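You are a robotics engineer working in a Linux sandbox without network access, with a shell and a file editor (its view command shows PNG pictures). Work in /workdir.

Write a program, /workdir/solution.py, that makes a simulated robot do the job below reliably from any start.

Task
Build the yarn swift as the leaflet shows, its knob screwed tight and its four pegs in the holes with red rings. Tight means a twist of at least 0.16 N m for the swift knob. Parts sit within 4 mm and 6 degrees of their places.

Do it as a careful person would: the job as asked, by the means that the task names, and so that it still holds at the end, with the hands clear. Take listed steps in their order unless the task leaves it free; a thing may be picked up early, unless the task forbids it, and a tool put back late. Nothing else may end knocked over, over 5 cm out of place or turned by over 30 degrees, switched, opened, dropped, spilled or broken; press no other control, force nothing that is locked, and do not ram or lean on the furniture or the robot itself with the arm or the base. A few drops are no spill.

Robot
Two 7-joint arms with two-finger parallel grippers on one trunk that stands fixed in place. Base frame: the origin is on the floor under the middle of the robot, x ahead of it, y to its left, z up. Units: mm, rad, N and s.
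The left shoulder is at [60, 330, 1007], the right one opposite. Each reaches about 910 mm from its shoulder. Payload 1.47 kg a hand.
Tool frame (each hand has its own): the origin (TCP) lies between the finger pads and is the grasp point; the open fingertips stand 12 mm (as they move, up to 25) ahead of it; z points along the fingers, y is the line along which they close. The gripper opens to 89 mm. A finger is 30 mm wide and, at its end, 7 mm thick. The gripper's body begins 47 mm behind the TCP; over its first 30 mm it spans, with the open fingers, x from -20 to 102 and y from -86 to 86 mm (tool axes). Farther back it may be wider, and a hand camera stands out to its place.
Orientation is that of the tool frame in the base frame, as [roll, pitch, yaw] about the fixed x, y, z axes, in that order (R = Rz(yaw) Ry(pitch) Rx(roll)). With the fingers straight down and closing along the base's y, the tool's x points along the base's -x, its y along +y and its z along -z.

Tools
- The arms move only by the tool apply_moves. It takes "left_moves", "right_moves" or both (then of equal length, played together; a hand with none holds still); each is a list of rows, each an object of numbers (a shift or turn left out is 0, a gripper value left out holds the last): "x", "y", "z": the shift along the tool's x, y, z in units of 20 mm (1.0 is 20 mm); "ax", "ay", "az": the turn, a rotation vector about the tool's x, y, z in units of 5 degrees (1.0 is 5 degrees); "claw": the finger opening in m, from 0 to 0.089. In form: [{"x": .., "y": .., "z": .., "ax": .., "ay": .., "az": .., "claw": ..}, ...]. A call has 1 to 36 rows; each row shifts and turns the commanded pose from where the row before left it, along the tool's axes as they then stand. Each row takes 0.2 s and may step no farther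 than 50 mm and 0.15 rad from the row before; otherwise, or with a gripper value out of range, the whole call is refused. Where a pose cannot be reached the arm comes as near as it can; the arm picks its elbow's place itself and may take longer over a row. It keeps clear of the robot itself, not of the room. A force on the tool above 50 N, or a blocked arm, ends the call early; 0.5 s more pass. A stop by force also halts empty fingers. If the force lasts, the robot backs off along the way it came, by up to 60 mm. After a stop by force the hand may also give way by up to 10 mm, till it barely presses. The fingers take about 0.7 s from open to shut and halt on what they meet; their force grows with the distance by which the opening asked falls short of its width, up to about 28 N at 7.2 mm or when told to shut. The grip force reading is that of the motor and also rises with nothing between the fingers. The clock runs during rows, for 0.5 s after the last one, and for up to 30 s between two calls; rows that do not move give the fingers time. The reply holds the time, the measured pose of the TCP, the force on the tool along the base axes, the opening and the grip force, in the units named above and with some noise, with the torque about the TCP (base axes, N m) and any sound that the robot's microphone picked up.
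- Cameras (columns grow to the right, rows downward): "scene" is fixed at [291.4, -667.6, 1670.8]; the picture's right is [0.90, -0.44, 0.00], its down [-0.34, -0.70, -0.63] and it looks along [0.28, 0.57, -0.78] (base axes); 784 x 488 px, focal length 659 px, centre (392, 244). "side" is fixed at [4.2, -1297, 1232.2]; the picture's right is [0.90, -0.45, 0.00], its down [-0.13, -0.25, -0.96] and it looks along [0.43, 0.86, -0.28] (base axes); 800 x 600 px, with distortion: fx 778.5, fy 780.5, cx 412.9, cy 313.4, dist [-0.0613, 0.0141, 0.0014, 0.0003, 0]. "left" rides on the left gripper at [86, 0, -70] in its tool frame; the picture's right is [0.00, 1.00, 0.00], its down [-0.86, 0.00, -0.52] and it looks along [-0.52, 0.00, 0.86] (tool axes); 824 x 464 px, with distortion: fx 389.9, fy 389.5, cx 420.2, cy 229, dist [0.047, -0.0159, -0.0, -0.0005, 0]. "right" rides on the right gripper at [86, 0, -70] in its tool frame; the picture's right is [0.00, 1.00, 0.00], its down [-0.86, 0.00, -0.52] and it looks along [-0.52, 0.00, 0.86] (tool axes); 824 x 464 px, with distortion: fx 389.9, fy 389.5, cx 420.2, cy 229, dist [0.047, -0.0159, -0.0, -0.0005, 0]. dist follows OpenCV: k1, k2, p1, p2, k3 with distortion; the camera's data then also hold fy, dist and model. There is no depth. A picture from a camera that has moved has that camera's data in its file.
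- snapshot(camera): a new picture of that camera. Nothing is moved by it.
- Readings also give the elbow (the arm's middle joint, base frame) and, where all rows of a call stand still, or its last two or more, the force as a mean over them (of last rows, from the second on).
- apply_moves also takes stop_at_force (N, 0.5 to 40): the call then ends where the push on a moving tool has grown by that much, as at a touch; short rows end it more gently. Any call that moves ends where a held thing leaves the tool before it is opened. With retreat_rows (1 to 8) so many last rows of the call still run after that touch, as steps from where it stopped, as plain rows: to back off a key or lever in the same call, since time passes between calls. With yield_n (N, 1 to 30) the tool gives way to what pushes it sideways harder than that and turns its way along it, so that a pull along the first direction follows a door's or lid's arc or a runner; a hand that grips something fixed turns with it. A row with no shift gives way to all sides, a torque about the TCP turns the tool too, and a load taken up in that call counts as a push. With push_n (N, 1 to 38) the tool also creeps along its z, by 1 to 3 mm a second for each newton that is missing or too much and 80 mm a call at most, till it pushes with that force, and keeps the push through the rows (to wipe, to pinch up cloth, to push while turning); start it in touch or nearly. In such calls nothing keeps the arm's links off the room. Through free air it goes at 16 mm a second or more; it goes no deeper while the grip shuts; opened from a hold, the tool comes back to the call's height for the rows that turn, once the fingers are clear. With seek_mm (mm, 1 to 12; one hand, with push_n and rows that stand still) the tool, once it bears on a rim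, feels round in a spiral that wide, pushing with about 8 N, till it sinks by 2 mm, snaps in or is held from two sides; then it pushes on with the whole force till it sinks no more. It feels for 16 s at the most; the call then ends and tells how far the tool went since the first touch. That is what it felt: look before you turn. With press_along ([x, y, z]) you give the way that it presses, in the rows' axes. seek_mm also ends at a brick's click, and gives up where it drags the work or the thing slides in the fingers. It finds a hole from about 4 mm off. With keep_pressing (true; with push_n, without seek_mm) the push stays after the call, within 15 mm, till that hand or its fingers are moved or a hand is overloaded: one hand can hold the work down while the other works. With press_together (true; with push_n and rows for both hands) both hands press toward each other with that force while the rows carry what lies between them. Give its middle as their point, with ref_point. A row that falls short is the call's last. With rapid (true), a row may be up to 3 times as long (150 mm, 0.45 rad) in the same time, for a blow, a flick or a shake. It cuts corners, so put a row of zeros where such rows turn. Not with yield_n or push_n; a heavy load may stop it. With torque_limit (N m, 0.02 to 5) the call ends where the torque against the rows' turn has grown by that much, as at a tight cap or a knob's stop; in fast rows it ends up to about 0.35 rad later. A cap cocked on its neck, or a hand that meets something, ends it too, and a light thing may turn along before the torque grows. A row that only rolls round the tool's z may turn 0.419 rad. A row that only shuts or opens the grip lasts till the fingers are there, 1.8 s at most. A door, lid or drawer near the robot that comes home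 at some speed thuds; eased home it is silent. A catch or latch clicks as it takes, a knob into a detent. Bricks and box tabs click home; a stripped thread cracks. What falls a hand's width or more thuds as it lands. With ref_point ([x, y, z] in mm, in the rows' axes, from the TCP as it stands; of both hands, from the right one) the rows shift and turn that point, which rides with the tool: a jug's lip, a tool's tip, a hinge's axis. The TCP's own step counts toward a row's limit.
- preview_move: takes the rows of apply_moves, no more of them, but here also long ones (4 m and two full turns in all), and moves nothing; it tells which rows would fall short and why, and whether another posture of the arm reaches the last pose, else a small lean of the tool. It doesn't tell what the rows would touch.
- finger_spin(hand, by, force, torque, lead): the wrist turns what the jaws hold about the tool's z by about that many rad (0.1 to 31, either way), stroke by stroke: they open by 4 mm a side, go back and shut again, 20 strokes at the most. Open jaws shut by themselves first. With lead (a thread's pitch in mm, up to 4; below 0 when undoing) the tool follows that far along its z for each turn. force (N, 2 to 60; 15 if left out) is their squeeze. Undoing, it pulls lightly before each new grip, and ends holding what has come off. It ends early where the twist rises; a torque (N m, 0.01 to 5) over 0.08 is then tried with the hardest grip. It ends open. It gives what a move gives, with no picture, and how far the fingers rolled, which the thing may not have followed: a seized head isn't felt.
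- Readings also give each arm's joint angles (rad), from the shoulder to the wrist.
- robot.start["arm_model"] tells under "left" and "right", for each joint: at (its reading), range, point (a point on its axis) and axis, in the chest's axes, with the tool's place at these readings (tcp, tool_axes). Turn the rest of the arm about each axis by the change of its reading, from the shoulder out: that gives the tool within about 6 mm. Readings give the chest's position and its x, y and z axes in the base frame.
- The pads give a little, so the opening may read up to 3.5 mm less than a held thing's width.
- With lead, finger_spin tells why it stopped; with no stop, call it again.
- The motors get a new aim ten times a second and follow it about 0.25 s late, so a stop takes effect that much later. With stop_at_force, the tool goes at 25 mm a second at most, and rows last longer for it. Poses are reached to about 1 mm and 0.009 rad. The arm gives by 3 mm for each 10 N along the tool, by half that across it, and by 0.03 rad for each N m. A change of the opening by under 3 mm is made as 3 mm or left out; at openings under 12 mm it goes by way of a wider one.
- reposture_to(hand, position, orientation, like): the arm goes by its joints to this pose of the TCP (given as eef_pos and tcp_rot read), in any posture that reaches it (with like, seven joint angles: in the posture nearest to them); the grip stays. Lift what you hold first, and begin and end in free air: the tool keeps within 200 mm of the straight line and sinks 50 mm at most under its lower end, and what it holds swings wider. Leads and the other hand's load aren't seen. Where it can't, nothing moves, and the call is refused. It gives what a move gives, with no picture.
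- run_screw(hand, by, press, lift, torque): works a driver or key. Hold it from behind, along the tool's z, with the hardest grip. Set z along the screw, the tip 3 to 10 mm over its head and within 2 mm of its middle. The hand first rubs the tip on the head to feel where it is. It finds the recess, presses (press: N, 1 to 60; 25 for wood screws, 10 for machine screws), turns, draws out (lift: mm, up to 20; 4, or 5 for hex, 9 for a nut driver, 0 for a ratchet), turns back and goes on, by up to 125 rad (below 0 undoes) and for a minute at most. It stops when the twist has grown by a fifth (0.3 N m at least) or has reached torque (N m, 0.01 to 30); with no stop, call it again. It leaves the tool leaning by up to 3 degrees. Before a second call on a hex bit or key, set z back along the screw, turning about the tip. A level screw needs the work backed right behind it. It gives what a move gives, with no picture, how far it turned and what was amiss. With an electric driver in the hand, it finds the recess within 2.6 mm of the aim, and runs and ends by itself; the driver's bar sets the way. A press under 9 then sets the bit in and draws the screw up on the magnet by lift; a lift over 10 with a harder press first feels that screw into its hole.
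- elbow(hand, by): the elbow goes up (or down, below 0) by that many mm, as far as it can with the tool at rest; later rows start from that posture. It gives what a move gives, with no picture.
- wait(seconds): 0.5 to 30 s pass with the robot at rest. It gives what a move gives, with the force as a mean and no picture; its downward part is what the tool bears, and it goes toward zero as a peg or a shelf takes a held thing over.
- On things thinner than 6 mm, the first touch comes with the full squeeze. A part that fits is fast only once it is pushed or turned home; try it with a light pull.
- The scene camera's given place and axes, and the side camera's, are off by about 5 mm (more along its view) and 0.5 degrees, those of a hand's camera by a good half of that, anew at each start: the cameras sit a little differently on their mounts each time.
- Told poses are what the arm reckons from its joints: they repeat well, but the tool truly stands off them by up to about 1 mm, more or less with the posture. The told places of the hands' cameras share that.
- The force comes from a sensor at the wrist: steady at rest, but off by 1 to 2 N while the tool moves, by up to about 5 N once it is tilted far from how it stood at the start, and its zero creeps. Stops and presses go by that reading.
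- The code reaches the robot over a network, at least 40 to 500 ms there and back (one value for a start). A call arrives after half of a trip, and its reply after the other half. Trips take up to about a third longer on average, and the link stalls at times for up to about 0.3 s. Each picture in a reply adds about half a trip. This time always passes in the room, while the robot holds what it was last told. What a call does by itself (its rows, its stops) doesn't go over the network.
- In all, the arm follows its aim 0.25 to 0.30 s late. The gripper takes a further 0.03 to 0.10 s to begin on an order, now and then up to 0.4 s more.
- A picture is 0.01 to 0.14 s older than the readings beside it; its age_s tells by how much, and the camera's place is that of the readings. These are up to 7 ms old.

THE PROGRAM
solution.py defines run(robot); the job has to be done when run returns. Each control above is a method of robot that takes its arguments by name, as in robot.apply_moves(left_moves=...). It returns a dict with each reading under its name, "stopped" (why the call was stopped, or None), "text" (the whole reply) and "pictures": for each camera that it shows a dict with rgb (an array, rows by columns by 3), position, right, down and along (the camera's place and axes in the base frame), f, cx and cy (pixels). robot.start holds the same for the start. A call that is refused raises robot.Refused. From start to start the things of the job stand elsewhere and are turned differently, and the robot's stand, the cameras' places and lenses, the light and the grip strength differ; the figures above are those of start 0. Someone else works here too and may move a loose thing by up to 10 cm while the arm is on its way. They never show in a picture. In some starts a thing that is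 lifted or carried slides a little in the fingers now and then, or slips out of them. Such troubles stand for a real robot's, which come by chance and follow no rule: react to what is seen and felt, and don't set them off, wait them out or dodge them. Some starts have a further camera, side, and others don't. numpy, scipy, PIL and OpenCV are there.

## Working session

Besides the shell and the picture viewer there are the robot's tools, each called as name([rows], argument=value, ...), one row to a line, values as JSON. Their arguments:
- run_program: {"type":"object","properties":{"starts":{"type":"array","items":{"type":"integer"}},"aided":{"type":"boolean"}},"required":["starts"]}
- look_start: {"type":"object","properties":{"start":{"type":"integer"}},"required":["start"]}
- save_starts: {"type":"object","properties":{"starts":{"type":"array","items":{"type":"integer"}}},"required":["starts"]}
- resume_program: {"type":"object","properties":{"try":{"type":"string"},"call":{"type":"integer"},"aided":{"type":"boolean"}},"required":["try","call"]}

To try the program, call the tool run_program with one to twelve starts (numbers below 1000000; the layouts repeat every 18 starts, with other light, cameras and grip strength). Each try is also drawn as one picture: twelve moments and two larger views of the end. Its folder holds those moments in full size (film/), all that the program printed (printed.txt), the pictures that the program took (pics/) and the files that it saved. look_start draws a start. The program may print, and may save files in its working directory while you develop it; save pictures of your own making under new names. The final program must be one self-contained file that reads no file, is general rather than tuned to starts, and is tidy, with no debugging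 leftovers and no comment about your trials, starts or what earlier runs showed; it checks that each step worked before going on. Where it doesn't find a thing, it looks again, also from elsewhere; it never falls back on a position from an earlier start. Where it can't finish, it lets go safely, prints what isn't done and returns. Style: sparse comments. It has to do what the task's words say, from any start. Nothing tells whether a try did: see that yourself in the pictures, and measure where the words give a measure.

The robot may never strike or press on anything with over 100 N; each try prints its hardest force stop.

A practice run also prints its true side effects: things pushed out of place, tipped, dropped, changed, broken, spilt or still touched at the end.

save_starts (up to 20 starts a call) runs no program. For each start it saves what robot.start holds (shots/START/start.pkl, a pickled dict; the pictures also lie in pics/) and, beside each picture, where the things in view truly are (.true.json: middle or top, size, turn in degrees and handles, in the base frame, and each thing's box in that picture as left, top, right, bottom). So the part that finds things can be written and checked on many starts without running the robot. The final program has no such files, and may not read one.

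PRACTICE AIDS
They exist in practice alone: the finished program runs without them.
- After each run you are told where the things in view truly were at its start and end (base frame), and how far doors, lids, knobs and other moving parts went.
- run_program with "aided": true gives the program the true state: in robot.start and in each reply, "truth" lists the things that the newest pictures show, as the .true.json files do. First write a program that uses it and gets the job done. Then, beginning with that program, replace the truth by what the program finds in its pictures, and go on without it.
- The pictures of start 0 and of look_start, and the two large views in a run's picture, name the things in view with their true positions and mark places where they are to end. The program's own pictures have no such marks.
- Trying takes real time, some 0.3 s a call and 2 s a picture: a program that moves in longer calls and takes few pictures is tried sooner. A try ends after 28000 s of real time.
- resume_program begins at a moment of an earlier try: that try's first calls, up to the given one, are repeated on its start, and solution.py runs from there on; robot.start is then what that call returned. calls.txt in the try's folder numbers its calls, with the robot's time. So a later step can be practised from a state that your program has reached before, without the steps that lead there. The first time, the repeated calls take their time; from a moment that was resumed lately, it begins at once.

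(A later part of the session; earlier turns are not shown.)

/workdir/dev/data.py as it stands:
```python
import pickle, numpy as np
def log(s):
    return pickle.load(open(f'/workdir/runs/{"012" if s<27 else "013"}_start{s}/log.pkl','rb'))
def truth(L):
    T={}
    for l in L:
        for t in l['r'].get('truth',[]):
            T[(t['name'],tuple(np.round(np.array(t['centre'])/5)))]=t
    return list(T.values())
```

```bash
cd /workdir && cat src/e_hand.py src/f_bench.py
```

```text
def finger_bodies(opening):
    """Boxes round the fingers and their links, in the tool frame."""
    boxes = ((2, -30, 12), (-22, -60, 20), (-46, -66, 42))
    return [np.array(list(itertools.product((-18, 18), side * (opening / 2 + np.array([-2, thick])), fingertips(opening) + np.array([front, back]))))
            for side in (-1, 1) for front, back, thick in boxes]


def hand_points(opening):
    """Points on the underside of the fingers, the camera and the wrist, in the tool frame."""
    profile = ((0, fingertips(opening)), (7, fingertips(opening)), (14, 0), (27, -20), (41, -34))
    fingers = [(x, side * (opening / 2 + y), z) for x in (-15, 0, 15) for side in (-1, 1) for y, z in profile]
    body = list(itertools.product(np.linspace(-20, 102, 8), np.linspace(-45, 45, 6), [-47]))
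    return np.vstack([fingers, body, lathe((40, -75), (60, -80))[::2]])


def nearest_on(course, point):
    """The frame on this course that lies nearest to the point."""
    options = []
    for a, b in zip(course, course[1:]):
        line = b.origin - a.origin
        share = np.clip((point - a.origin) @ line / max(line @ line, 1e-9), 0, 1)
        turn = Rotation.from_matrix(a.axes.T @ b.axes).as_rotvec()
        options.append(Frame(a.origin + share * line, a.axes @ Rotation.from_rotvec(share * turn).as_matrix()))
    return min(options, key=lambda frame: np.linalg.norm(frame.origin - point))


class Hand:
    """One arm. A pose is x, y, z of the TCP, then heading, tilt and lean in degrees. A held part's frame is given in the tool frame."""

    def __init__(self, robot, side):
        self.robot, self.side, self.sign = robot, side, 1 if side == 'left' else -1
        self.reply, self.camera, self.held = robot.start, Camera(), None
        self.shoulder = robot.start['chest position'] + np.array([60, 330 * self.sign, 0]) @ np.array(robot.start['chest axes'])
        self.aim = self.tool

    def read(self, name):
        return np.array(self.reply[f'{self.side}_{name}'], float)

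    @property
    def tool(self):
        return Frame(self.read('eef_pos'), Rotation.from_euler('xyz', self.read('tcp_rot')).as_matrix())

    @property
    def opening(self):
        return float(self.read('opening'))

    @property
    def force(self):
        return self.read('mean force' if self.side + '_mean force' in self.reply else 'contact_force')

    @property
    def load(self):
        """Where the held part is."""
        return self.tool.carry(self.held.frame)

    @property
    def pose(self):
        """The aim as a pose, its heading counted the way the wrist stands now."""
        return self.pose_of(self.aim, self.sign * np.degrees(self.read('joint angles')[6]))

    def pose_of(self, frame, wrist=0.0):
        """The frame, or a stack of frames, as poses."""
        axes, ahead = frame.axes, self.azimuth(frame.origin) + wrist
        tilt, lean = np.degrees([np.arcsin(axes[..., 2, 0]), np.arctan2(-axes[..., 2, 1], -axes[..., 2, 2])])
        return np.concatenate([frame.origin, np.stack([ahead + wrap(bearing(axes[..., 0]) - ahead), tilt, lean], -1)], -1)

    def azimuth(self, point):
        return bearing(point[..., :3] - self.shoulder)

    def spare(self, poses):
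        """How much farther the arm could stretch at these poses."""
        fingers, line = facing(*poses.T[3:])[..., 2], poses[:, :3] - self.shoulder
        return 649 - np.hypot(np.sum(line * fingers, 1) - 247, np.linalg.norm(np.cross(line, fingers), axis=1) - 76)

    def within_reach(self, poses):
        """The poses, drawn toward the shoulder where they lie too far out."""
        for _ in range(3):
            poses[:, :3] -= way(self.azimuth(poses)) * np.maximum(2 - self.spare(poses), 0)[:, None]
        return poses

    def send(self, frames, claw=None, **options):
        """Moves through the frames, one row each. Tells whether the move was cut short."""
        for first in range(0, len(frames), 36):
            course = [self.aim, *frames[first:first + 36]]
            rows = []
            for a, b in zip(course, course[1:]):
                step = a.relative(b)
                turn = Rotation.from_matrix(step.axes).as_rotvec(degrees=True)
                rows.append(dict(zip(('x', 'y', 'z', 'ax', 'ay', 'az'), np.r_[step.origin / 20, turn / 5].tolist())))
            if claw is not None:
                rows[0]['claw'] = claw / 1000
            self.reply = self.robot.apply_moves(**{self.side + '_moves': rows}, **options)
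            if self.reply['stopped'] or 'push_n' in options or 'out of reach' in self.reply['text']:
                self.aim = nearest_on(course, self.tool.origin) if 'on the row' in self.reply['text'] else self.tool
                return True
            self.aim = course[-1]
        return False

    def move(self, *poses, **options):
        frames, last = [], self.pose
        for pose in poses:
            change = np.asarray(pose, float) - last
            count = int(max(1, np.ceil(np.linalg.norm(change[:3]) / 40), np.ceil(np.linalg.norm(change[3:]) / 8)))
            frames += map(Frame.posed, self.within_reach(np.linspace(last, last + change, count + 1)[1:]))
            last = last + change
        return self.send(frames, **options)

    def shift(self, by, step=15.0, **options):
        """Moves straight and comes to rest."""
        count = int(max(1, np.ceil(np.linalg.norm(by) / step)))
        frames = [Frame(p, self.aim.axes) for p in np.linspace(self.aim.origin, self.aim.origin + by, count + 1)[1:]]
        return self.send(frames + frames[-1:] * 2, **options)

    def settle(self, goal, point=np.zeros(3)):
        """Goes to a frame close by, and makes up for what the readings say this point of the tool is still off."""
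        pose = self.pose_of(goal)
        stopped = self.move(pose, pose, pose)
        goal = self.aim
        for _ in range(2):
            shift = goal.out(point) - self.tool.out(point)
            turn = Rotation.from_matrix(goal.axes @ self.tool.axes.T).as_rotvec(degrees=True)
            shift, turn = shift * (np.abs(shift) > [0.6, 0.6, 1.5]), turn * (np.abs(turn) > [0.6, 0.6, 0.35])
            if stopped or not (shift.any() or turn.any()):
                break
            axes = Rotation.from_rotvec(-turn, degrees=True).as_matrix() @ goal.axes
            self.aim = Frame(goal.out(point) - shift - axes @ point, axes)
            stopped = self.move(pose, pose, pose)

    def sink(self, depth, limit, step=2.0, up=UP):
        """Goes down by this much unless something bears the tool, and tells whether it does. A stop that does not recur was noise."""
        end, stops = self.aim.origin @ up - depth, [np.inf]
        while self.shift(up * (end - self.aim.origin @ up), step, stop_at_force=limit):
            stops.append(self.tool.origin @ up)
            if stops[-1] > stops[-2] - 0.7 or 'as much as was asked' not in str(self.reply['stopped']):
                return True
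        return False

    def press(self, force, **options):
        self.send([self.aim] * 3, push_n=force, press_along=(-self.aim.axes[2]).tolist(), **options)

    def spin(self, **options):
        self.reply = self.robot.finger_spin(hand=self.side, **options)
        self.aim = self.tool

    def swing(self, pose):
        """Goes through free air by the joints, to a posture with the elbow up, if there is a way."""
        frame = Frame.posed(self.within_reach(np.array([pose], float))[0])
        ahead, heading = self.sign * np.radians([self.azimuth(frame.origin), pose[3]])
        try:
            self.reply = self.robot.reposture_to(hand=self.side, position=frame.origin.tolist(), like=[-ahead, 0, 0, 2, 0, 1, heading - ahead],
                                                 orientation=Rotation.from_matrix(frame.axes).as_euler('xyz').tolist())
        except self.robot.Refused:
            return
        self.aim = self.tool if self.reply['stopped'] else frame

    def grip(self, width):
        self.send([self.aim], claw=width)

    def rest(self):
        self.reply = self.robot.wait(seconds=0.5)

    def view(self, picture):
        return View(picture, self.camera).behind(map(self.tool.out, finger_bodies(self.opening)))

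    def look(self):
        self.rest()
        return self.view(self.robot.snapshot(camera=self.side)['pictures'][self.side])
GAP = 7.0
MARGINS = {0: 60, 4: 16, 8: 6, 12: 3, 18: 1.5, 28: 0.7}


def holds(kind):
    """The tool's frames on a part: high up on a standing peg, else with the fingertips just above its underside."""
    if kind is PEG:
        return [Frame(UP * (kind.height - 30), facing(0, tilt)) for tilt in (0, 10, 20, 30)]
    fallen = kind is not kind.upright
    tilts = (-22,) if fallen and not kind.long else (0,) if fallen or kind is KNOB else (0, 10, 20, -10)
    offsets = (-23,) if kind.upright is PEG else (-37, -50, -65, -100, 37, 50, 100) if kind.long else (0,)
    found = []
    for heading, tilt, offset in itertools.product((0, 180) if fallen and kind.long else (0,), tilts, offsets):
        axes = facing(heading, tilt)
        pad = np.array([offset, 0, 3 - (fingertips(kind.width) - 15) * axes[2, 2] + 15 * abs(axes[2, 0])])
        found.append(Frame(pad - 15 * axes[:, 2], axes))
    return found


class Bench:
    """What stands where on the table. The frames of built parts are given in the swift's frame; tried lists the grasps of the present step."""

    def __init__(self):
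        self.grid = Grid((180, -760), (1060, 600), 4.0)
        self.fine, self.coarse = (Grid((200, -720), (900, 560), step) for step in (3.0, 5.0))
        self.z = self.swift = self.clutter = None
        self.loose, self.built, self.tried = [], [Part(BASE, Frame(np.zeros(3)))], []

    @property
    def parts(self):
        return self.loose + [part.on(self.swift) for part in self.built]

    @property
    def next(self):
        """The kind of part that goes on next, if any."""
        return (*STEPS, None)[len(self.built) - 1]

    def count(self, kind):
        return sum(part.kind is kind for part in self.built)

    def missing(self, kind):
        return STEPS.count(kind) - sum(part.kind.upright is kind for part in self.loose + self.built)

    def seats(self):
        """Where on the swift the next part may go."""
        kind, last = self.next, self.built[-1].frame.yaw
        if kind is not PEG:
            return [Frame.level(UP * kind.seat, yaw) for yaw in ((0, 90) if kind is LOWER else (last + 90,))]
        holes = [Frame.level(at(RED * way(angle), PEG.seat), angle) for angle in (0.0, 90.0, 180.0, 270.0)]
        return [hole for hole in holes if all(apart(hole.origin, part.frame.origin) > 20 for part in self.built)]

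    def sits(self, views, kind, seat):
        """Whether the views show the part in its seat; the knob counts anywhere on the stud."""
        frame = self.swift.carry(seat)
        if kind is PEG:
            return peg_shows(views, Part(PEG, frame))
        found = locate(views, kind, [frame], SEATED, 7, 0.4)
        return found is not None and apart(found.origin, frame.origin) < 4 and abs(frame.into(found.origin)[2]) < (10 if kind is KNOB else 4.5)

    def follow_swift(self, views, arm=None):
        """Finds the swift anew: by its base, or by a bar, if possible the one that points along arm. Tells whether it was found."""
        bars = [part for part in self.built if part.kind.long]
        kind = LOWER if bars else BASE
        arm = arm if len(bars) == 2 and arm is not None else bars[0].frame.yaw if bars else 0.0

        def guesses():
            if self.swift:
                yield from (self.swift.carry(Frame.level(UP * kind.seat, arm + 90 * k)) for k in range(max(1, len(bars))))
            if bars:
                yield from spot_bars(views, self.z + kind.seat)
            else:
                yield from (Frame(at(p, self.z)) for p in self.grid.discs(views, View.walnut, BASE_R, self.z + 25))
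        for guess in guesses():
            frame = locate(views, kind, [guess])
            if frame:
                yaw = self.swift.yaw if self.swift else 0.0
                self.swift = Frame.level(at(frame.origin, self.z), yaw + (wrap(frame.yaw - yaw - arm, 180 / len(bars)) if bars else 0))
                return True
        return False

    def take_stock(self, views):
        """Finds what is on the swift, the loose parts and whatever else is in the way. Tells whether all parts are accounted for."""
        self.built, self.loose = [part for part in self.built if part.kind is not PEG], []
        if self.next is LOWER:
            for bar in spot_bars(views, self.z + LOWER.seat)[:1]:
                self.swift = Frame.level(self.swift.origin, bar.yaw)
        self.built += [Part(self.next, seat) for seat in self.seats() if self.sits(views, self.next, seat)]
        for kind in filter(self.missing, LAYS):
            self.note(views, matches(views, self.upright(views, kind), overall=0.62))
        for kind, guess in ((RING, self.tipped), (KNOB, self.tipped), (PEG, self.tipped), (LOWER, self.lying), (UPPER, self.lying), (PEG, self.lying)):
            if self.missing(kind):
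                alike = [body for part in self.parts if part.kind.colour is kind.colour for body in part.bodies(2)]
                rest = [view.behind(alike) for view in views]
                self.note(views, matches(rest, guess(rest, kind), None if kind is KNOB else FREE, 10, overall=0.45))
        self.map_clutter(views)
        return not any(map(self.missing, STEPS))

    def note(self, views, found):
        """Adds the missing parts among these matches."""
        for part in found:
            kind, frame = part.kind, part.frame
            known = any(other.kind.material is kind.material and other.contains(part.middle) for other in self.parts)
            if self.missing(kind.upright) and not known and (kind.upright is not PEG or peg_shows(views, part)):
                level = Frame.level(at(part.middle, frame.origin[2] if kind is PEG else self.z), frame.yaw)
                self.loose.append(Part(kind, level) if np.abs(level.out(kind.points) - frame.out(kind.points)).max() < 4 else part)

    def upright(self, views, kind):
        """Guesses at parts of this kind that stand the right way up."""
        if kind.long:
            return [Part(either, bar) for bar in spot_bars(views, self.z) for either in filter(self.missing, (LOWER, UPPER))]
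        if kind is PEG:
            rods = self.fine.rods(views, PEG.material, self.z + np.linspace(45, 105, 4))
            return [Part(PEG, Frame(at(p, self.z + BLOCK_H - TENON_H))) for p in rods[:8]]
        return [Part(kind, Frame(at(p, self.z))) for p in self.fine.discs(views, kind.material, kind.width / 2, self.z + 10)[:4]]

    def tipped(self, views, kind):
        """Guesses at a round part that leans or is turned over."""
        guesses = self.upright(views, kind)
        middles = [guess.middle for guess in guesses]
        guesses += [Part(lay, Frame.level(at(p, self.z), turn))
                    for p in middles for lay in LAYS[kind][1:] for turn in range(0, 360 // len(lay.turns), 45)]
        if kind is RING:
            middles = [at(p, z) for z in self.z + np.array([22, 40, 75]) for p in self.fine.discs(views, kind.material, kind.width / 2, z)[:5]]
        turns = () if kind is KNOB else range(0, 360, 60)
        return guesses + [Part(kind, Frame(p, facing(turn, 22, 180)).lifted(-kind.height / 2)) for p in middles for turn in turns]

    def lying(self, views, kind):
        """Guesses at a long part that lies in any way."""
        guesses = []
        for middle, heading, pitch in self.coarse.stretches(views, LAYS[kind][-1], self.z):
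            lines = [Frame(middle, facing(heading, pitch, 180 + roll)) for roll in (0, -30, 30)]
            lines += [Frame(lines[0].out([shift, 0, 0]), lines[0].axes) for shift in (-22, 22)] + [Frame.level(at(middle, self.z + 11), heading)]
            guesses += [Part(lay, line.carry(Frame.level(-UP * lay.height / 2, turn)))
                        for line in lines for lay in LAYS[kind] for turn in ((0,) if lay is kind else (0, 180))]
        return guesses + (self.upright(views, kind) if kind.long else [])

    def map_clutter(self, views):
        """Heights of the things that are no parts: low where the table is covered, tall for rods, and the leaflet's slope."""
        views = [view.behind(body for part in self.parts for body in part.bodies(2)) for view in views]
        bare, thing, count = self.grid.consensus(views, (View.bare, View.thing), [self.z])
        covered = (bare < 0.4) & (count > 0.3)
        low = ndimage.binary_opening(covered & (thing > 0.4), np.ones((3, 3)))
        wood, count = self.grid.consensus(views, (View.beech,), self.z + np.linspace(80, 160, 5))
        depth, along, _ = np.moveaxis(self.leaflet(covered).into(self.grid.points), -1, 0)
        slope = np.clip(1.4 * (depth + 10), 0, 275) * (np.abs(along) < 230)
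        self.clutter = np.maximum(low * np.where((wood > 0.5) & (count > 0.8), 200, 35), slope)

    def leaflet(self, covered):
        """The leaflet's foot: a long straight edge beyond the swift, with bare table before it."""
        window, options = Grid((-120, -240), (121, 241), self.grid.step).points, []
        beyond = (self.grid.points[..., 0] > self.swift.origin[0]) & (np.abs(self.grid.points[..., 1] - self.swift.origin[1]) < 400)
        for yaw in np.arange(-24.0, 25, 2):
            depth, along, _ = np.moveaxis(Frame.level(np.zeros(3), yaw).into(window), -1, 0)
            kernel = np.sign(depth) * (np.abs(depth) < 24) * (np.abs(along) < 210)
            score = cv2.filter2D(covered.astype(np.float32), -1, kernel) * beyond
            options.append((score.max(), yaw, *self.grid.points.reshape(-1, 3)[score.argmax()]))
        _, yaw, *foot = max(options)
        return Frame.level(foot, yaw)

    def floor(self, *without):
        """The height of whatever is topmost in each cell."""
        top = self.z + self.clutter
        for part, placed in zip(self.loose + self.built, self.parts):
            for body in placed.bodies() if part not in without else ():
                top = np.where(self.grid.cover(body), np.maximum(top, body[:, 2].max()), top)
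        return top

    def lack(self, floor, poses, points):
        """How much higher the tool must be at each pose for each of these points of it to clear the floor."""
        world = poses[:, None, :3] + points @ facing(*poses.T[3:]).transpose(0, 2, 1)
        return self.grid.read(floor, world) - world[..., 2]

    def route(self, hand, goal):
        """Poses that lead up, across and down to the goal, clear of everything."""
        start = hand.pose
        count = int(np.max(np.abs(goal - start) / [28, 28, np.inf, 7, 7, 7])) + 2
        path = np.linspace(start, goal, count)
        points = np.vstack([hand_points(hand.opening), *(hand.held.bodies() if hand.held else ())])
        need = path[:, 2] + self.lack(self.grid.widen(self.floor(), 20) + 18, path, points).max(1)
        z = np.maximum(ndimage.maximum_filter1d(need, 3), path[:, 2])
        path[:, 2] = np.minimum(np.maximum.accumulate(z), np.maximum.accumulate(z[::-1])[::-1])
        return [path[0], *path, path[-1], goal]


class Planner:
    """Rates the ways in which a hand can hold a part at a given place."""

    def __init__(self, bench, *without):
        floor = bench.floor(*without)
        self.bench, self.floors = bench, {margin: bench.grid.widen(floor, margin) for margin in MARGINS}

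    def best(self, hand, kind, frame, hold):
        """The lowest cost, and the part's frame turned to suit it. Room round the hand counts most, then reach, then an easy wrist."""
        spins = Rotation.from_rotvec(np.outer(kind.turns, UP), degrees=True).as_matrix()
        poses = hand.pose_of(Frame(frame.out(spins @ hold.origin), frame.axes @ spins @ hold.axes))
        turns, ahead = np.abs(poses[:, 3] - hand.azimuth(poses)), hold.inverse.origin[0]
        points = hand_points(kind.width + 2 * GAP)
        hits = {margin: np.sum(self.bench.lack(floor, poses, points) > 0, 1) for margin, floor in self.floors.items()}
        cost = 4 * hits[0] + sum(weight * (hits[margin] > 0) for margin, weight in MARGINS.items())
        cost += kind.long * (abs(ahead) / 5 + 3 * (ahead < 0) + 15 * (abs(ahead) > 80))
        cost += (turns / 90) ** 2 + 20 * ramp(turns, 120, 150) + np.abs(poses[:, 4]) / 8 + ramp(apart(poses, hand.shoulder), 380, 250) * 6
        cost += 3 * ramp(hand.spare(raised(poses, self.bench.z + 265 - poses[0, 2])), 15, -25)
        cost += sum(20 * ramp(np.linalg.norm(poses - pose, axis=1), 50, 0) for pose in self.bench.tried)
        cost += 1000 * (hand.spare(raised(poses, 85)) < 3) + 1000 * (turns > 150)
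        return cost.min(), Frame(frame.origin, frame.axes @ spins[cost.argmin()])
```

```bash
cd /workdir && cat src/g_job.py; cat dev/build.sh; cat dev/trace.py; cat dev/x10.py
```

```text
LOOKOUTS = {'left': [(480, 40, 20), (660, 40, 31), (540, 270, 31)], 'right': [(480, -150, 20), (660, -150, 31), (540, -370, 31)]}
HIGH, MEETING = 1020, (450, 0, 1060)
KNOB_TORQUE = 0.25


class Job:
    def __init__(self, robot):
        self.robot, self.bench = robot, Bench()
        self.hands = [Hand(robot, 'left'), Hand(robot, 'right')]
        self.home, self.tight = None, False

    def other(self, hand):
        return self.hands[hand is self.hands[0]]

    def travel(self, hand, goal, **options):
        if not hand.held and max(hand.pose[2], goal[2]) > HIGH - 10:
            if hand.pose[2] < HIGH - 10:
                hand.move(raised(hand.pose, HIGH - hand.pose[2]))
            hand.swing([*goal[:2], max(goal[2], HIGH), *goal[3:]])
        for _ in range(3):
            poses = self.bench.route(hand, goal) if self.bench.clutter is not None else [goal]
            if not hand.move(*poses, **options):
                return
            self.check_grip(hand)
        raise Trouble(f'the {hand.side} hand does not get through')

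    def park(self, hand):
        pose = np.array([400, 480 * hand.sign, 1040, 0, 0, 0])
        if np.linalg.norm(hand.pose - pose) > 10:
            self.travel(hand, pose)

    def check_grip(self, hand):
        if hand.held and hand.opening < 5:
            name, hand.held = hand.held.kind.name, None
            raise Trouble(f'the {name} has slipped out of the fingers')

    def height(self, hand):
        """How high the held part is above the table."""
        self.check_grip(hand)
        return hand.load.origin[2] - self.bench.z

    def look(self, hand):
        view = hand.look()
        self.check_grip(hand)
        return view.behind(hand.held.on(hand.tool).bodies(1.5)) if hand.held else view

    def look_at(self, hand, part, hold):
        """A look at a part that is to be taken, without the others that stand before it."""
        view = self.look(hand)
        before = np.linalg.norm(part.frame.out(hold.origin) - view.place) - 25
        others = [body for other in self.bench.parts if other is not part for body in other.bodies(1.5)]
        return view.behind(body for body in others if np.linalg.norm(body - view.place, axis=1).min() < before)

    def look_ahead(self, hand):
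        """A look that also finds anew how the part sits in the fingers."""
        view, load, kind = hand.look(), hand.load, hand.held.kind
        self.check_grip(hand)
        if kind.upright is PEG:
            frame = fit([view.unmasked()], kind.shape, load, (FIXED, 2, FIXED, FIXED, FIXED, FIXED), 3)[0]
        else:
            slides = [Frame(load.origin - UP * drop, load.axes) for drop in (0, 4, 8, 12)]
            frame = locate([view], kind, slides, (3, 2, 8, 0.3, 3, 0.5) if kind.long else (1, 2, 8, 0.3, 1, FIXED), 4, 0.33)
        if not frame:
            raise Trouble(f'the {kind.name} has shifted in the fingers')
        hand.held.frame = hand.tool.relative(frame)
        return view.behind(hand.held.on(hand.tool).bodies(1.5))

    def tour(self, stops):
        """Each hand in turn looks from its stops while the other one waits aside."""
        views = []
        for hand in self.hands:
            for pose in stops(hand):
                self.travel(hand, np.r_[pose, 0.0], claw=None if hand.held else 89)
                views.append(self.look(hand))
            self.park(hand)
        return views

    def find_table(self, views):
        """Looks at the bars from all sides, which gives the table's height and the cameras' true mounts."""
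        heights = [end[1, 2] for view in views for end in bar_ends(view)]
        bars = spot_bars(views, np.median(heights) - BAR_H)[:2] if heights else []

        def stops(hand):
            middle = min((bar.origin for bar in bars), key=lambda p: apart(p, hand.shoulder))
            spot = hand.shoulder + way(hand.azimuth(middle)) * np.clip(apart(middle, hand.shoulder), 380, 550)
            return [(*spot[:2], middle[2] + 230, hand.azimuth(middle) + turn, 0) for turn in (-100, 0, 100)]
        if bars:
            views += self.tour(stops)
            self.bench.z = calibrate(views, bars)

    def survey(self):
        """Looks over the table, and again with the cameras turned aside while anything is missing."""
        bench, views = self.bench, []
        for turn in (0, 55, -55):
            views += self.tour(lambda hand: [(x, y, HIGH, turn, tilt) for x, y, tilt in LOOKOUTS[hand.side]])
            if bench.z is None:
                self.find_table(views)
            found = bench.z is not None and bench.follow_swift(views)
            if found and bench.take_stock(views):
                break
        if not found:
            raise Trouble('the base or the arms of the swift are not seen')

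    def cross_yaw(self):
        """The turn of the cross that keeps it farthest from the loose pegs, the knob and the leaflet, with its holes in reach."""
        bench, planner = self.bench, Planner(self.bench)
        tall = bench.floor(*(part for part in bench.loose if part.kind.upright is LOWER)) > bench.z + LOWER.seat - 6
        for part in bench.loose:
            tall |= bench.grid.cover(part.bodies()[0]) & (part.kind is KNOB)
        room = ndimage.distance_transform_edt(~tall) * bench.grid.step

        def cost(yaw):
            arms = [Frame.level(bench.swift.origin, yaw + turn) for turn in (0, 90, 180, 270)]
            gap = min(bench.grid.read(room, arm.out(LOWER.points[LOWER.points[:, 0] > 70])).min() for arm in arms)
            holes = [arm.carry(Frame([RED, 0, PEG.seat])) for arm in arms]
            return 600 / (gap + 4) + sum(min(planner.best(hand, PEG, hole, hold)[0] for hand in self.hands for hold in holds(PEG)) for hole in holes)
        return min(np.arange(0.0, 90, 5), key=cost)

    def choose(self, parts, seats=()):
        """One of these loose parts, with the hand and hold that suit both its place now and a seat."""
        bench, kind = self.bench, parts[0].kind
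        ways, planner = list(itertools.product(self.hands, holds(kind))), Planner(bench, *bench.built[:4])
        puts = [[planner.best(hand, kind, bench.swift.carry(seat), hold)[0] for hand, hold in ways] for seat in seats]
        picks = [[planner.best(hand, kind, part.frame, hold) for hand, hold in ways] for part in parts for planner in [Planner(bench, part)]]
        costs = np.array([[cost for cost, _ in row] for row in picks])[:, None] + (puts or 0)
        pairs = zip(*linear_sum_assignment(costs.min(2)))
        i, j = min(pairs, key=lambda pair: costs[pair].min() + apart(parts[pair[0]].frame.origin, bench.swift.origin) / 8)
        k = costs[i, j].argmin()
        if costs[i, j, k] > 1000:
            raise Trouble(f'the {kind.name} or its seat is out of reach')
        parts[i].frame = picks[i][k][1]
        return parts[i], *ways[k], seats[j:j + 1]

    def reach(self, hand, part, hold):
        """Brings the open fingers round a part, and makes sure at the end that it is still there."""
        kind, up = part.kind, part.frame.axes[:, 2]
        self.bench.tried.append(hand.pose_of(part.frame.carry(hold)))
        self.travel(hand, hand.pose_of(part.frame.lifted(80).carry(hold)), claw=kind.width + 2 * GAP)
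        frame = locate([self.look_at(hand, part, hold)], kind, [part.frame], least=0.4)
        if not frame:
            raise Trouble(f'the {kind.name} is not where it was')
        part.frame = frame
        hand.settle(frame.lifted(80).carry(hold))
        hand.sink(80, 6, up=up)
        if frame.into(hand.tool.origin)[2] > hold.origin[2] + 4 or not stands_at(self.look_at(hand, part, hold), kind, frame):
            hand.shift(up * 70)
            raise Trouble(f'the {kind.name} is not between the fingers')

    def grasp(self, hand, part, hold):
        self.reach(hand, part, hold)
        hand.grip(0)
        if abs(hand.opening - part.kind.width + 1) > 4:
            self.let_go(hand, part.kind, part.frame.axes[:, 2])
            raise Trouble(f'the fingers do not close squarely on the {part.kind.name}')
        hand.held = Part(part.kind, Frame(hand.tool.into(part.frame.origin) * [1, 0, 1], hold.axes.T))

    def pick(self, hand, part, hold):
        self.park(self.other(hand))
        self.grasp(hand, part, hold)
        if part.kind.upright is PEG or not self.home:
            self.home = part.frame
        self.bench.loose.remove(part)
        hand.shift(UP * 30, 5)
        self.check_grip(hand)

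    def let_go(self, hand, kind, up=UP):
        hand.held = None
        hand.grip(kind.width + 2 * GAP)
        hand.shift(up * 70)

    def put_back(self, hand):
        kind, hold = hand.held.kind, hand.held.frame.inverse
        frame = Planner(self.bench).best(hand, kind, self.home, hold)[1]
        self.travel(hand, raised(hand.pose_of(frame.carry(hold)), 50))
        hand.sink(58, 5)
        self.let_go(hand, kind)

    def tip_over(self, hand):
        """Lays a fallen ring or knob down with the hand tilted far back, so that it comes to rest on its next side."""
        kind = hand.held.kind.upright
        hand.held = Part(kind, Frame(hand.held.middle, facing(0, 50).T).lifted(-kind.height / 2))
        self.put_back(hand)
        raise Trouble(f'the {kind.name} had to be turned over')

    def hand_over(self, giver):
        """Rights a fallen bar or peg: both hands lean toward each other, and the free one takes it from what is to be its top."""
        taker, lying = self.other(giver), giver.held.kind
        kind, top = lying.upright, lying.lay.axes[:, 2]
        half = np.arccos(np.clip(top[2], -1, 1)) / 2
        sides = [(0, side * giver.sign * np.sin(half), np.cos(half)) for side in (1, -1)]
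        axes = Rotation.align_vectors([*sides, (1, 0, 0)], [UP, top, giver.held.frame.axes[0]], [1, 1, 0.01])[0].as_matrix()
        self.travel(giver, giver.pose_of(Frame(MEETING, axes).carry(giver.held.frame.inverse)))
        self.look_ahead(giver)
        frame, planner = giver.load.carry(lying.lay), Planner(self.bench, *self.bench.built[:4])
        options = [(*planner.best(taker, kind, frame, hold), hold) for hold in holds(kind)]
        options = [option for option in options if abs((option[1].out(option[2].origin) - giver.tool.origin) @ giver.tool.axes[:, 0]) > 40]
        seats = [self.bench.swift.carry(seat) for seat in self.bench.seats()]
        _, frame, hold = min(options, key=lambda option: option[0] + min(planner.best(taker, kind, seat, option[2])[0] for seat in seats))
        self.grasp(taker, Part(kind, frame), hold)
        self.let_go(giver, lying, giver.load.axes[:, 2])
        self.park(giver)
        return taker

    def present(self, hand, seat, above):
        """Brings the held part well over its seat, and gives the tool's frame for this height as the camera sees both from there."""
        bench, kind = self.bench, hand.held.kind
        cost, frame = Planner(bench, *bench.built[:4]).best(hand, kind, bench.swift.carry(seat), hand.held.frame.inverse)
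        if cost > 1000:
            raise Trouble(f'the seat of the {kind.name} is out of reach')
        turned = bench.swift.relative(frame)
        for _ in range(3):
            before = bench.swift.carry(turned)
            self.travel(hand, hand.pose_of(before.lifted(above + 20).carry(hand.held.frame.inverse)))
            if not bench.follow_swift([self.look_ahead(hand)], seat.yaw):
                raise Trouble('the swift is not where it was')
            frame = bench.swift.carry(turned)
            if apart(frame.origin, before.origin) < 12:
                return frame.lifted(above).carry(hand.held.frame.inverse)
        raise Trouble('the swift does not stay put')

    def thread(self, hand, seat):
        """Lowers a ring or a bar down the spindle, feeling lightly for the way wherever it catches."""
        kind = hand.held.kind
        for _ in range(4):
            hand.settle(self.present(hand, seat, STUD_H + 5 - kind.seat), hand.held.frame.origin)
            for feel in (True, True, False):
                hand.sink(self.height(hand) - kind.seat + 4, 2.5, 1.2)
                if self.height(hand) < kind.seat + 4:
                    return
                if feel:
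                    hand.press(3 if kind.long else 6, seek_mm=2)
            hand.shift(UP * (STUD_H + 10 - self.height(hand)), 4)
        raise Trouble(f'the {kind.name} does not go down the spindle')

    def screw(self, hand, seat):
        """Sets the knob on the stud and starts it; it is let go only once it holds against a light pull."""
        for attempt in range(4):
            hand.settle(self.present(hand, seat, STUD_H + 8 - KNOB.seat), hand.held.frame.origin)
            free = hand.force[2]
            hand.sink(16, 4)
            if attempt:
                hand.press(6, seek_mm=3)
            hand.move(hand.pose - [0, 0, 0, 50, 0, 0], push_n=4)
            start = self.height(hand)
            while self.height(hand) < start + 3 and not hand.shift(UP):
                if hand.force[2] < free - 1.5:
                    return self.tighten(hand)
            hand.shift(UP * 12, 3)
        raise Trouble('the knob does not go onto the stud')

    def tighten(self, hand):
        heading, hand.held = hand.pose[3], None
        hand.grip(KNOB.width + 2 * GAP)
        for _ in range(9):
            hand.move([*hand.aim.origin, heading, 0, 0])
            hand.spin(by=2 * np.pi, force=15, torque=KNOB_TORQUE, lead=1)
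            if hand.reply['stopped']:
                break
        self.tight = 'rose to the torque' in str(hand.reply['stopped'])
        if not self.tight:
            self.let_go(hand, KNOB)
            raise Trouble('the knob does not come tight')

    def plug(self, hand, seat):
        """Lands the peg's tenon just outside the hole and slides it inward till it drops in."""
        for across in (0, 2, -2, 0, 3.5, -3.5):
            goal = self.present(hand, seat, TENON_H + 20)
            hole = self.bench.swift.carry(seat).lifted(TENON_H)
            hand.settle(Frame(goal.origin + hole.axes @ [3, across, 0], goal.axes), hand.held.frame.origin)
            free = hand.force

            def tip():
                self.check_grip(hand)
                return hole.into(hand.load.origin)

            def felt():
                return (hand.force - free) @ hole.axes
            hand.shift(-UP * 22.5, 2, stop_at_force=6)
            while felt()[2] < 1.6 and tip()[2] > -10 and not hand.shift(-UP * 0.8):
                pass
            if tip()[2] > 1:
                hand.held.frame.origin -= tip()[2] * hand.tool.axes[2]
            while felt()[2] > 1.0 and felt()[0] < 3.5 and tip()[0] > -3.5 and not hand.shift(hole.axes @ [-0.7, 0, 0]):
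                pass
            hand.sink(tip()[2] + TENON_H + 5, 4)
            if tip()[2] < 1.5 - TENON_H:
                hand.shift(UP * max(0, -1 - TENON_H - tip()[2]))
                return
            hand.shift(UP * 20, 4)
        raise Trouble('the peg does not go into its hole')

    def fetch(self, kind):
        """Gets a part of this kind upright into a hand. Gives the hand and the seats that are meant for it."""
        bench = self.bench
        for hand in self.hands:
            if hand.held:
                return hand, bench.seats()
        parts = [part for part in bench.loose if part.kind.upright is kind]
        if not parts:
            raise Trouble(f'no {kind.name} is seen lying about')
        fallen = [part for part in parts if part.kind is not kind]
        part, hand, hold, seats = self.choose(fallen[:1]) if fallen else self.choose(parts, bench.seats())
        self.pick(hand, part, hold)
        if fallen and not part.kind.long:
            self.tip_over(hand)
        return (self.hand_over(hand), bench.seats()) if fallen else (hand, seats)

    def add(self, kind):
        """Puts the next part on the swift and looks that it sits."""
        bench = self.bench
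        if kind is LOWER:
            bench.swift = Frame.level(bench.swift.origin, self.cross_yaw())
        hand, seats = self.fetch(kind)
        hold, planner = hand.held.frame.inverse, Planner(bench, *bench.built[:4])
        seat = min(seats, key=lambda seat: planner.best(hand, kind, bench.swift.carry(seat), hold)[0])
        {KNOB: self.screw, PEG: self.plug}.get(kind, self.thread)(hand, seat)
        self.let_go(hand, kind)
        bench.built.append(Part(kind, seat))
        bench.tried, self.home = [], None
        view = self.look(hand)
        bench.follow_swift([view], seat.yaw)
        if not bench.sits([view], kind, seat):
            bench.loose.append(bench.built.pop().on(bench.swift))
            raise Trouble(f'the {kind.name} is not seen in its seat')

    def tighten_again(self):
        part, hand, hold, _ = self.choose([Part(KNOB, self.bench.swift.lifted(KNOB.seat + 3))])
        self.reach(hand, part, hold)
        self.tighten(hand)
        self.let_go(hand, KNOB)

    def withdraw(self, *keep):
        """Parks the hands. What they hold is put back first, unless it is of a kind to keep."""
        for hand in sorted(self.hands, key=lambda hand: hand.held is not None):
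            if hand.held and hand.held.kind not in keep:
                self.put_back(hand)
            self.park(hand)

    def build(self):
        """Works in rounds that each begin with a survey, till one shows the swift whole. Tells whether it came to that."""
        bench, rounds = self.bench, collections.Counter()
        while max(rounds.values(), default=0) < 6:
            try:
                self.withdraw(PEG)
                self.survey()
                if bench.count(KNOB) and not self.tight:
                    self.tighten_again()
                elif not bench.next:
                    return True
                while bench.next:
                    self.add(bench.next)
            except (Trouble, self.robot.Refused) as trouble:
                print(f'Setback: {trouble}.')
            rounds[len(bench.built)] += 1
        return False

    def give_up(self):
        for _ in range(3):
            try:
                self.withdraw()
            except (Trouble, self.robot.Refused) as trouble:
                print(f'Setback: {trouble}.')
        left = [f'{kind.name} not on' for kind in STEPS[len(self.bench.built) - 1:]] + ['knob not tight'] * (not self.tight)
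        print('Not done:', ', '.join(left) or 'the last check')


def run(robot):
    job = Job(robot)
    if job.build():
        print('The swift is built, its knob is tight and its four pegs are in the red-ringed holes.')
    else:
        job.give_up()
#!/bin/bash
# build.sh [tail.py] : sources + optional development tail -> solution.py
cd /workdir; for f in src/[a-z]_*.py; do cat $f; [ $f != "$(ls src/[a-z]_*.py | tail -1)" ] && printf '\n\n'; done | cat -s > solution.py
python3 - <<'PY'
import re
s=open('/workdir/solution.py').read()
s=re.sub(r'\n\n+((?:#[^\n]*\n)*(?:def|class) )',r'\n\n\n\1',s)
s=re.sub(r'(\n    [^\n]*)\n\n([A-Z#])',r'\1\n\n\n\2',s)
open('/workdir/solution.py','w').write(s)
PY
[ -n "$1" ] && cat "$@" >> solution.py; python3 -m py_compile solution.py


# ---- development trace ----
import pickle, sys
np.set_printoptions(suppress=True, precision=1, linewidth=250)
LOG = open('trace.txt', 'w')
STATE = dict(calls=0, pics=0, looks=[])
def log(*a): print(*a, file=LOG, flush=True)
def tag(kind): return kind.name + ('' if kind is kind.upright else '/%d' % LAYS[kind.upright].index(kind))
class Spy:
    def __init__(self, robot): self.r = robot; self.start = robot.start; self.Refused = robot.Refused; self.truth = []
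    def __getattr__(self, name):
        def call(**k):
            out = getattr(self.r, name)(**k); STATE['calls'] += 1
            if 'truth' in out and name == 'snapshot': self.truth = out['truth']
            if name == 'snapshot': STATE['pics'] += 1; STATE['pic'] = out['pictures'][k['camera']]
            if name in ('apply_moves', 'finger_spin'):
                side = k.get('hand') or ('left' if 'left_moves' in k else 'right')
                opts = {a: b for a, b in k.items() if not a.endswith('moves') and a not in ('press_along', 'hand')}
                extra = [l for l in out['text'].split('\n') if not l.startswith(('left_', 'right_', 'chest', 't:', 'stopped')) and l.strip() and 'joints allow' not in l]
                log('  #%d %.0fs %s' % (STATE['calls'], out['t'], side[0]), np.array(out[side + '_eef_pos']), 'F', np.array(out.get(side + '_mean force', out[side + '_contact_force'])), 'op', out[side + '_opening'], opts or '', (out['stopped'] or '').replace('the force on the tool changed by as much as was asked','FORCE').replace('stopped in ','').split('; the commanded')[0][:160], ' | '.join(extra)[:260])
            return out
        return call
def traced(cls, name):
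    inner = getattr(cls, name)
    def outer(self, *a, **k):
        log(f'> {name}', *[getattr(x, 'side', None) or getattr(x, 'name', None) or '' for x in a], '(after call %d)' % STATE['calls'])
        return inner(self, *a, **k)
    setattr(cls, name, outer)
for n in ('survey', 'add', 'pick', 'present', 'let_go', 'put_back', 'hand_over', 'tighten'): traced(Job, n)
_look = Hand.look
def look(self):
    v = _look(self); T = self.robot.truth
    STATE['looks'].append(dict(pic={k: x for k, x in STATE['pic'].items() if k != 'rgb'}, side=self.side, call=STATE['calls'], tool=(self.tool.origin, self.tool.axes), opening=self.opening, mount=self.camera.mount, table=self.camera.table, truth=T,
        held=self.held and (tag(self.held.kind), self.held.frame.origin, self.held.frame.axes), z=JOB.bench.z, swift=JOB.bench.swift and (JOB.bench.swift.origin, JOB.bench.swift.yaw)))
    note = ''
    if self.held and T:
        c = self.load.out(UP * self.held.kind.height / 2); t = min(T, key=lambda t: np.linalg.norm(t['centre'] - c))
        note = f"held {t['name']} off(tool) {(t['centre'] - c) @ self.tool.axes} tilt {t['tilt']}"
    log('  pic', STATE['pics'], 'call', STATE['calls'], note, 'j', self.read('joint angles'))
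    return v
Hand.look = look
_fit = fit
def fit(views, shape, frame, slack, reach):
    out = _fit(views, shape, frame, slack, reach)
    if getattr(shape, '__name__', '').endswith('shape') and slack is not NUDGED: log('    fit', tag(shape.__self__), len(views), out[0].origin, '%.1f' % out[0].yaw, 'moved', frame.into(out[0].origin), 'lean %.1f' % np.degrees(np.arccos(min(1, out[0].axes[2, 2]))), '%d/%d' % out[1:])
    return out
_print = print
def print(*a, **k):
    _print(*a, **k)
    if 'file' not in k: _print('!!', *a, file=LOG, flush=True)
_ahead = Job.look_ahead
def look_ahead(self, hand):
    before = hand.held.frame; v = _ahead(self, hand); d = before.relative(hand.held.frame)
    log('    in hand', d.origin, Rotation.from_matrix(d.axes).as_rotvec(degrees=True)); return v
Job.look_ahead = look_ahead
_init = Job.__init__
def init(self, robot):
    global JOB
    JOB = self; _init(self, Spy(robot))
Job.__init__ = init
_main = run
def run(robot):
    try: _main(robot)
    finally: pickle.dump(STATE['looks'], open('looks.pkl', 'wb'))
_agree = agreement
def agreement(views, shape, frame):
    out = _agree(views, shape, frame); met, vis = np.transpose(out); log('      agree', 'marks' if shape.__name__ != 'shape' else '', '%.2f' % np.max(met / (vis + 15)), '%.0f' % (met.sum() - 0.3 * vis.sum()), '%d/%d' % (met.sum(), vis.sum())); return out
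_stock = Bench.take_stock
def take_stock(self, views):
    out = _stock(self, views); log('= stock', len(views), len(self.built), [(tag(p.kind), p.middle.round().tolist(), round(p.frame.yaw)) for p in self.loose]); return out
Bench.take_stock = take_stock
_swing = Hand.swing
def swing(self, pose):
    t, j = self.reply['t'], self.read('joint angles'); out = _swing(self, pose)
    log('  swing', self.side, out, np.array(pose), j, '->', self.read('joint angles'), '%.0fs' % (self.reply['t'] - t), 'off', self.tool.origin - self.aim.origin, self.reply['stopped'] or ''); return out
Hand.swing = swing


# ---- development: deliberate drops along the way, to practise the recovery ----
DROPS = {'bearing ring': 2, 'knob': 2}
LEAN = {}
UNTIL = 4
_present = Job.present
def present(self, hand, seat, above):
    kind = hand.held.kind
    if not hasattr(self, 'rng'): self.rng = np.random.default_rng(int(abs(self.robot.start['left_eef_pos'][0] * 1000 + self.robot.start['right_eef_pos'][1] * 10)) + SALT); self.drops = dict(DROPS); self.last = None
    if self.drops.get(kind.name, 0) and hand.pose[2] < 960 and (self.last != len(self.bench.built) or kind is not PEG):
        self.drops[kind.name] -= 1; self.lost = kind.name; self.last = len(self.bench.built)
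        frame = Planner(self.bench, *self.bench.built[:4]).best(hand, kind, self.bench.swift.carry(seat), hand.held.frame.inverse)[1]
        route = self.bench.route(hand, hand.pose_of(frame.lifted(above + 20).carry(hand.held.frame.inverse)))
        k = self.rng.integers(1, len(route) - 2)
        if kind.name in LEAN:
            lean = self.rng.choice(LEAN[kind.name]) * hand.sign
            hand.move(route[1] + [0, 0, 60, 0, 0, 0], route[1] + [0, 0, 70, 0, 0, -lean])
        else:
            hand.move(*route[:k + 1])
        _print('DROP', kind.name, hand.side, hand.pose); log('!! DROP', kind.name, hand.pose)
        hand.grip(kind.width + 20); hand.rest(); hand.held = None
        if kind.name in LEAN: hand.move(hand.pose + [0, 0, 70, 0, 0, 0], hand.pose * [1, 1, 1, 1, 1, 0] + [0, 0, 70, 0, 0, 0])
        raise Trouble('dropped on purpose')
    return _present(self, hand, seat, above)
Job.present = present
_add = Job.add
class Enough(Exception): pass
def add(self, kind):
    if len(self.bench.built) > UNTIL and not any(getattr(self, 'drops', DROPS).values()): raise Enough
    return _add(self, kind)
Job.add = add
_survey = Job.survey
def survey(self):
    self.last = getattr(self, 'last', None); n = len(STATE['looks']); _survey(self); seen = {}
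    for l in STATE['looks'][n:]:
        for t in l['truth']:
            if t['tilt'] > 3 and 'leaf' not in t['name'] and (t['name'] != 'bearing ring' or len(self.bench.built) < 2) or self.last and t['name'].replace('swift ', '') == self.lost: seen[str(t['centre'])] = (t['name'], t['centre'], t['yaw'], t['tilt'])
    if hasattr(self, 'rng'): _print('  truth', list(seen.values()), 'found', [(tag(p.kind), p.middle.round().tolist(), round(p.frame.yaw), round(np.degrees(np.arccos(min(1, p.frame.axes[2, 2]))))) for p in self.bench.loose if p.kind is not p.kind.upright or self.last and p.kind.name == self.lost])
Job.survey = survey
_run2 = run
def run(robot):
    try: _run2(robot)
    except Enough: _print('enough')
SALT = 0
```

```bash
cd /workdir && cat dev/t22.py; cat dev/t20.py; cat dev/off.py; cat dev/t15.py; ls; ls runs 2>/dev/null | tail -30
```

```text
import sys
args=sys.argv[1:]; __name__='x'
exec(open('dev/t20.py').read())
INV=Fallen(KNOB,0,180)
for run in args:
  for d in sorted(glob.glob(f'runs/{run}*')):
    L=looks(os.path.basename(d))
    for a,b,n in surveys(d):
        if n>4 or (b-a>6 and a): continue
        V,B,T=bench_for(L,a,b,n); t=[t for t in T if t['name']=='swift knob' and t['centre'][2]>700]
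        if not t: continue
        t=t[0]; out=[]
        for k in (KNOB,INV):
            f=fit(V,k.shape,Frame(at(t['centre'],B.z)),STANDING,6)[0]; m,v=agreement(V,k.shape,f); m0,v0=fit(V,k.shape,f,(FIXED,)*6,2)[1:]
            out+=[m.sum()/v.sum(),m0/v0,m.sum()-0.3*v.sum(),m0-0.3*v0]
        print(os.path.basename(d),a,t['tilt'],np.round(out,2),'up' if out[2]>out[6] else 'INV','up' if out[3]>out[7] else 'INV',flush=True)
# replay the stock-taking of traced surveys: t20.py RUN [RUN ...]
import sys
UPTO='g'
exec(open('dev/off.py').read())
import re
def surveys(d):
    """(first pic, last pic, built count) of each stock line"""
    out=[];pic=0
    for l in open(d+'/trace.txt'):
        m=re.match(r'  pic (\d+)',l)
        if m: pic=int(m[1])
        m=re.match(r'= stock (\d+) (\d+)',l)
        if m: out.append((pic-int(m[1]),pic,int(m[2])))
    return out
def bench_for(L,a,b,n):
    V=[view_of(l,L) for l in L[a:b]]; B=Bench(); B.z=L[-1]['z']
    sw=next((l['swift'] for l in L[b:b+1] if l['swift']),None) or L[b-1]['swift']
    B.swift=Frame.level(*sw) if sw else None
    yaws=[0,0,90,0]
    if n>2 and L[a]['swift']: B.swift=Frame.level(*L[a]['swift'])
    if n>2:
        t=[t for l in L[a:b] for t in l['truth'] if t['name']=='lower swift arm']
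        if t: B.swift=Frame.level(B.swift.origin,t[0]['yaw'])
    for k,y in list(zip(STEPS,yaws))[:min(n-1,4)]: B.built.append(Part(k,Frame.level(UP*k.seat,y)))
    T={}
    for l in L[a:b]:
        for t in l['truth']: T[(t['name'],tuple(np.round(np.array(t['centre'])/5)))]=t
    return V,B,list(T.values())
def share(views,peg):
    axis = peg.frame.carry(peg.kind.lay).out(np.outer(np.linspace(25, 100, 16), UP))
    wood, seen = sum(np.sum(view.sample(axis, view.walnut() * view.clear), 1) for view in views); return wood/(seen+1)
KEY={'lower arm':'lower','upper arm':'upper','bearing ring':'bearing ring','peg':'swift peg','knob':'swift knob'}
if __name__=='__main__':
  for run in sys.argv[1:]:
    for d in sorted(glob.glob(f'runs/{run}*')):
        L=looks(os.path.basename(d)+'/..'*0)
        for a,b,n in surveys(d):
            if (a and b-a>6) or b-a>12: continue
            t0=time.time(); V,B,T=bench_for(L,a,b,n); ok=B.follow_swift(V) and B.take_stock(V); notes=[]
            for p in B.loose:
                t=min((t for t in T if KEY[p.kind.name] in t['name']),key=lambda t:np.linalg.norm(t['centre']-p.middle),default=None)
                e=np.linalg.norm(t['centre']-p.middle) if t else 999; tilt=np.degrees(np.arccos(min(1,p.frame.axes[2,2])))
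                if e>3.5 or tilt>0.1 or t['tilt']>2 or p.kind is not p.kind.upright:
                    _,m,v=fit(V,p.kind.shape,p.frame,FREE,2); up=p.frame.axes@(p.kind.lay.axes[:,2] if p.kind is not p.kind.upright else UP)
                    notes.append(f"{tag(p.kind)} e={e:.0f} tilt {np.degrees(np.arccos(np.clip(up[2],-1,1))):.0f}/{t and t['tilt']} {m}/{v}"+(' w%.2f'%share(V,p) if p.kind.upright is PEG else '')+(f" FALSE {p.middle.round()}" if e>8 else ''))
            print(os.path.basename(d),a,b,n,ok,[k.name for k in set(STEPS) if B.missing(k)],notes,'%.0fs'%(time.time()-t0),flush=True)
import sys,time,glob; sys.path.insert(0,'dev')
from data import *
for f in sorted(glob.glob('src/[a-%s]_*.py'%globals().get('UPTO','f'))): exec(open(f).read())
np.set_printoptions(suppress=True,precision=2,linewidth=200)
CAMERA_AT = np.array([86.0, 0.0, -70.0]); CAMERA_AXES = np.array([[0, 1, 0], [-0.8555, 0, -0.5178], [-0.5178, 0, 0.8555]])
def mkview(pic,cam,op=88.8):
    v=View(pic,cam); axes=v.told[1].T@CAMERA_AXES; tool=Frame(v.told[0]-axes@CAMERA_AT,axes); v.rgb=pic['rgb']
    return v.behind(map(tool.out,finger_bodies(op)))
import pickle,os
from PIL import Image
def looks(run):
    """Views of a traced run."""
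    d=sorted(glob.glob(f'runs/{run}*'))[0]; L=pickle.load(open(d+'/looks.pkl','rb'))
    files=[f for f in sorted(glob.glob(d+'/pics/*.png'),key=lambda f:int(os.path.basename(f).split('_')[0])) if not os.path.basename(f).startswith('000')][-len(L):]
    assert len(files)==len(L),(len(files),len(L))
    for l,f in zip(L,files): l['file']=f
    return L
KINDS={k.name:k for k in (BASE,RING,LOWER,UPPER,KNOB,PEG)}|{'%s/%d'%(k.name,i):f for k in LAYS for i,f in enumerate(LAYS[k])}
def tag(kind): return kind.name + ('' if kind is kind.upright else '/%d' % LAYS[kind.upright].index(kind))
def view_of(l,L=None,mask=True):
    cam=Camera(); cam.mount=l['mount'] if L is None else [m['mount'] for m in L if m['side']==l['side']][-1]; cam.table=l['table']
    rgb=np.array(Image.open(l['file']).convert('RGB')); v=View(dict(l['pic'],rgb=rgb),cam); tool=Frame(*l['tool']); v.rgb=rgb
    v=v.behind(map(tool.out,finger_bodies(l['opening'])))
    if mask and l['held']: v=v.behind(Part(KINDS[l['held'][0]],tool.carry(Frame(*l['held'][1:]))).bodies(1.5))
    return v
def draw(v,items,scale=2,crop=None):
    im=cv2.resize((v.rgb[...,::-1]*(0.7+0.3*v.clear[...,None])).astype(np.uint8),None,fx=scale,fy=scale,interpolation=cv2.INTER_CUBIC); pts=[]
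    for shape,frame in items:
        for _,p,_,_ in shape(frame.into(v.place)):
            for uv in v.project(frame.out(p)):
                uv=uv*scale+(scale-1)/2; pts.append(uv); cv2.circle(im,tuple(np.round(uv*8).astype(int)),9,(0,255,255),-1,cv2.LINE_AA,3)
    if crop:
        c=np.clip(np.median(pts,0).astype(int),crop,np.array(im.shape[1::-1])-crop); im=im[c[1]-crop:c[1]+crop,c[0]-crop:c[0]+crop]
    return im
def sheet(ims,cols,name='v/a.png'):
    ims=list(ims)+[np.zeros_like(ims[0])]*(-len(ims)%cols)
    cv2.imwrite(name,np.vstack([np.hstack(ims[i:i+cols]) for i in range(0,len(ims),cols)]))
exec(open('dev/off.py').read())
for s in range(18,36):
    t0=time.time()
    L=log(s); T=truth(L); C={'left':Camera(),'right':Camera()}
    V=[mkview(l['pic'],C[l['cam']]) for tag_ in ('inner','far','outer','cal') for l in L if l['tag'].startswith(tag_)]
    z=np.median([e[1,2] for v in V for e in bar_ends(v)])-BAR_H; bars=spot_bars(V,z)
    B=Bench(); B.z=calibrate(V,bars[:2]); ok=B.follow_swift(V[:6]) and B.take_stock(V[:6])
    errs=[]
    for p in B.parts:
        key={'lower arm':'lower','upper arm':'upper','bearing ring':'ring'}.get(p.kind.name,p.kind.name)
        errs.append(min(np.linalg.norm(np.array(t['centre'])-p.middle) for t in T if key in t['name']))
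    print(s,ok,len(B.built),'%.1f'%max(errs),[tag(p.kind) for p in B.loose if p.kind is not p.kind.upright or p.frame.axes[2,2]<0.999999],'%.0fs'%(time.time()-t0))
__pycache__
dev
old
pics
runs
shots
solution.py
src
start0
v
036_start1
036_start2
036_start3
036_start4
036_start5
037_start0
037_start3
038_start10
038_start11
038_start6
038_start7
038_start8
038_start9
039_start74
039_start75
039_start76
040_start10
040_start11
040_start12
040_start13
040_start14
040_start15
041_start10
041_start11
041_start13
041_start15
042_start11
042_start15
042_start7
042_start8
```

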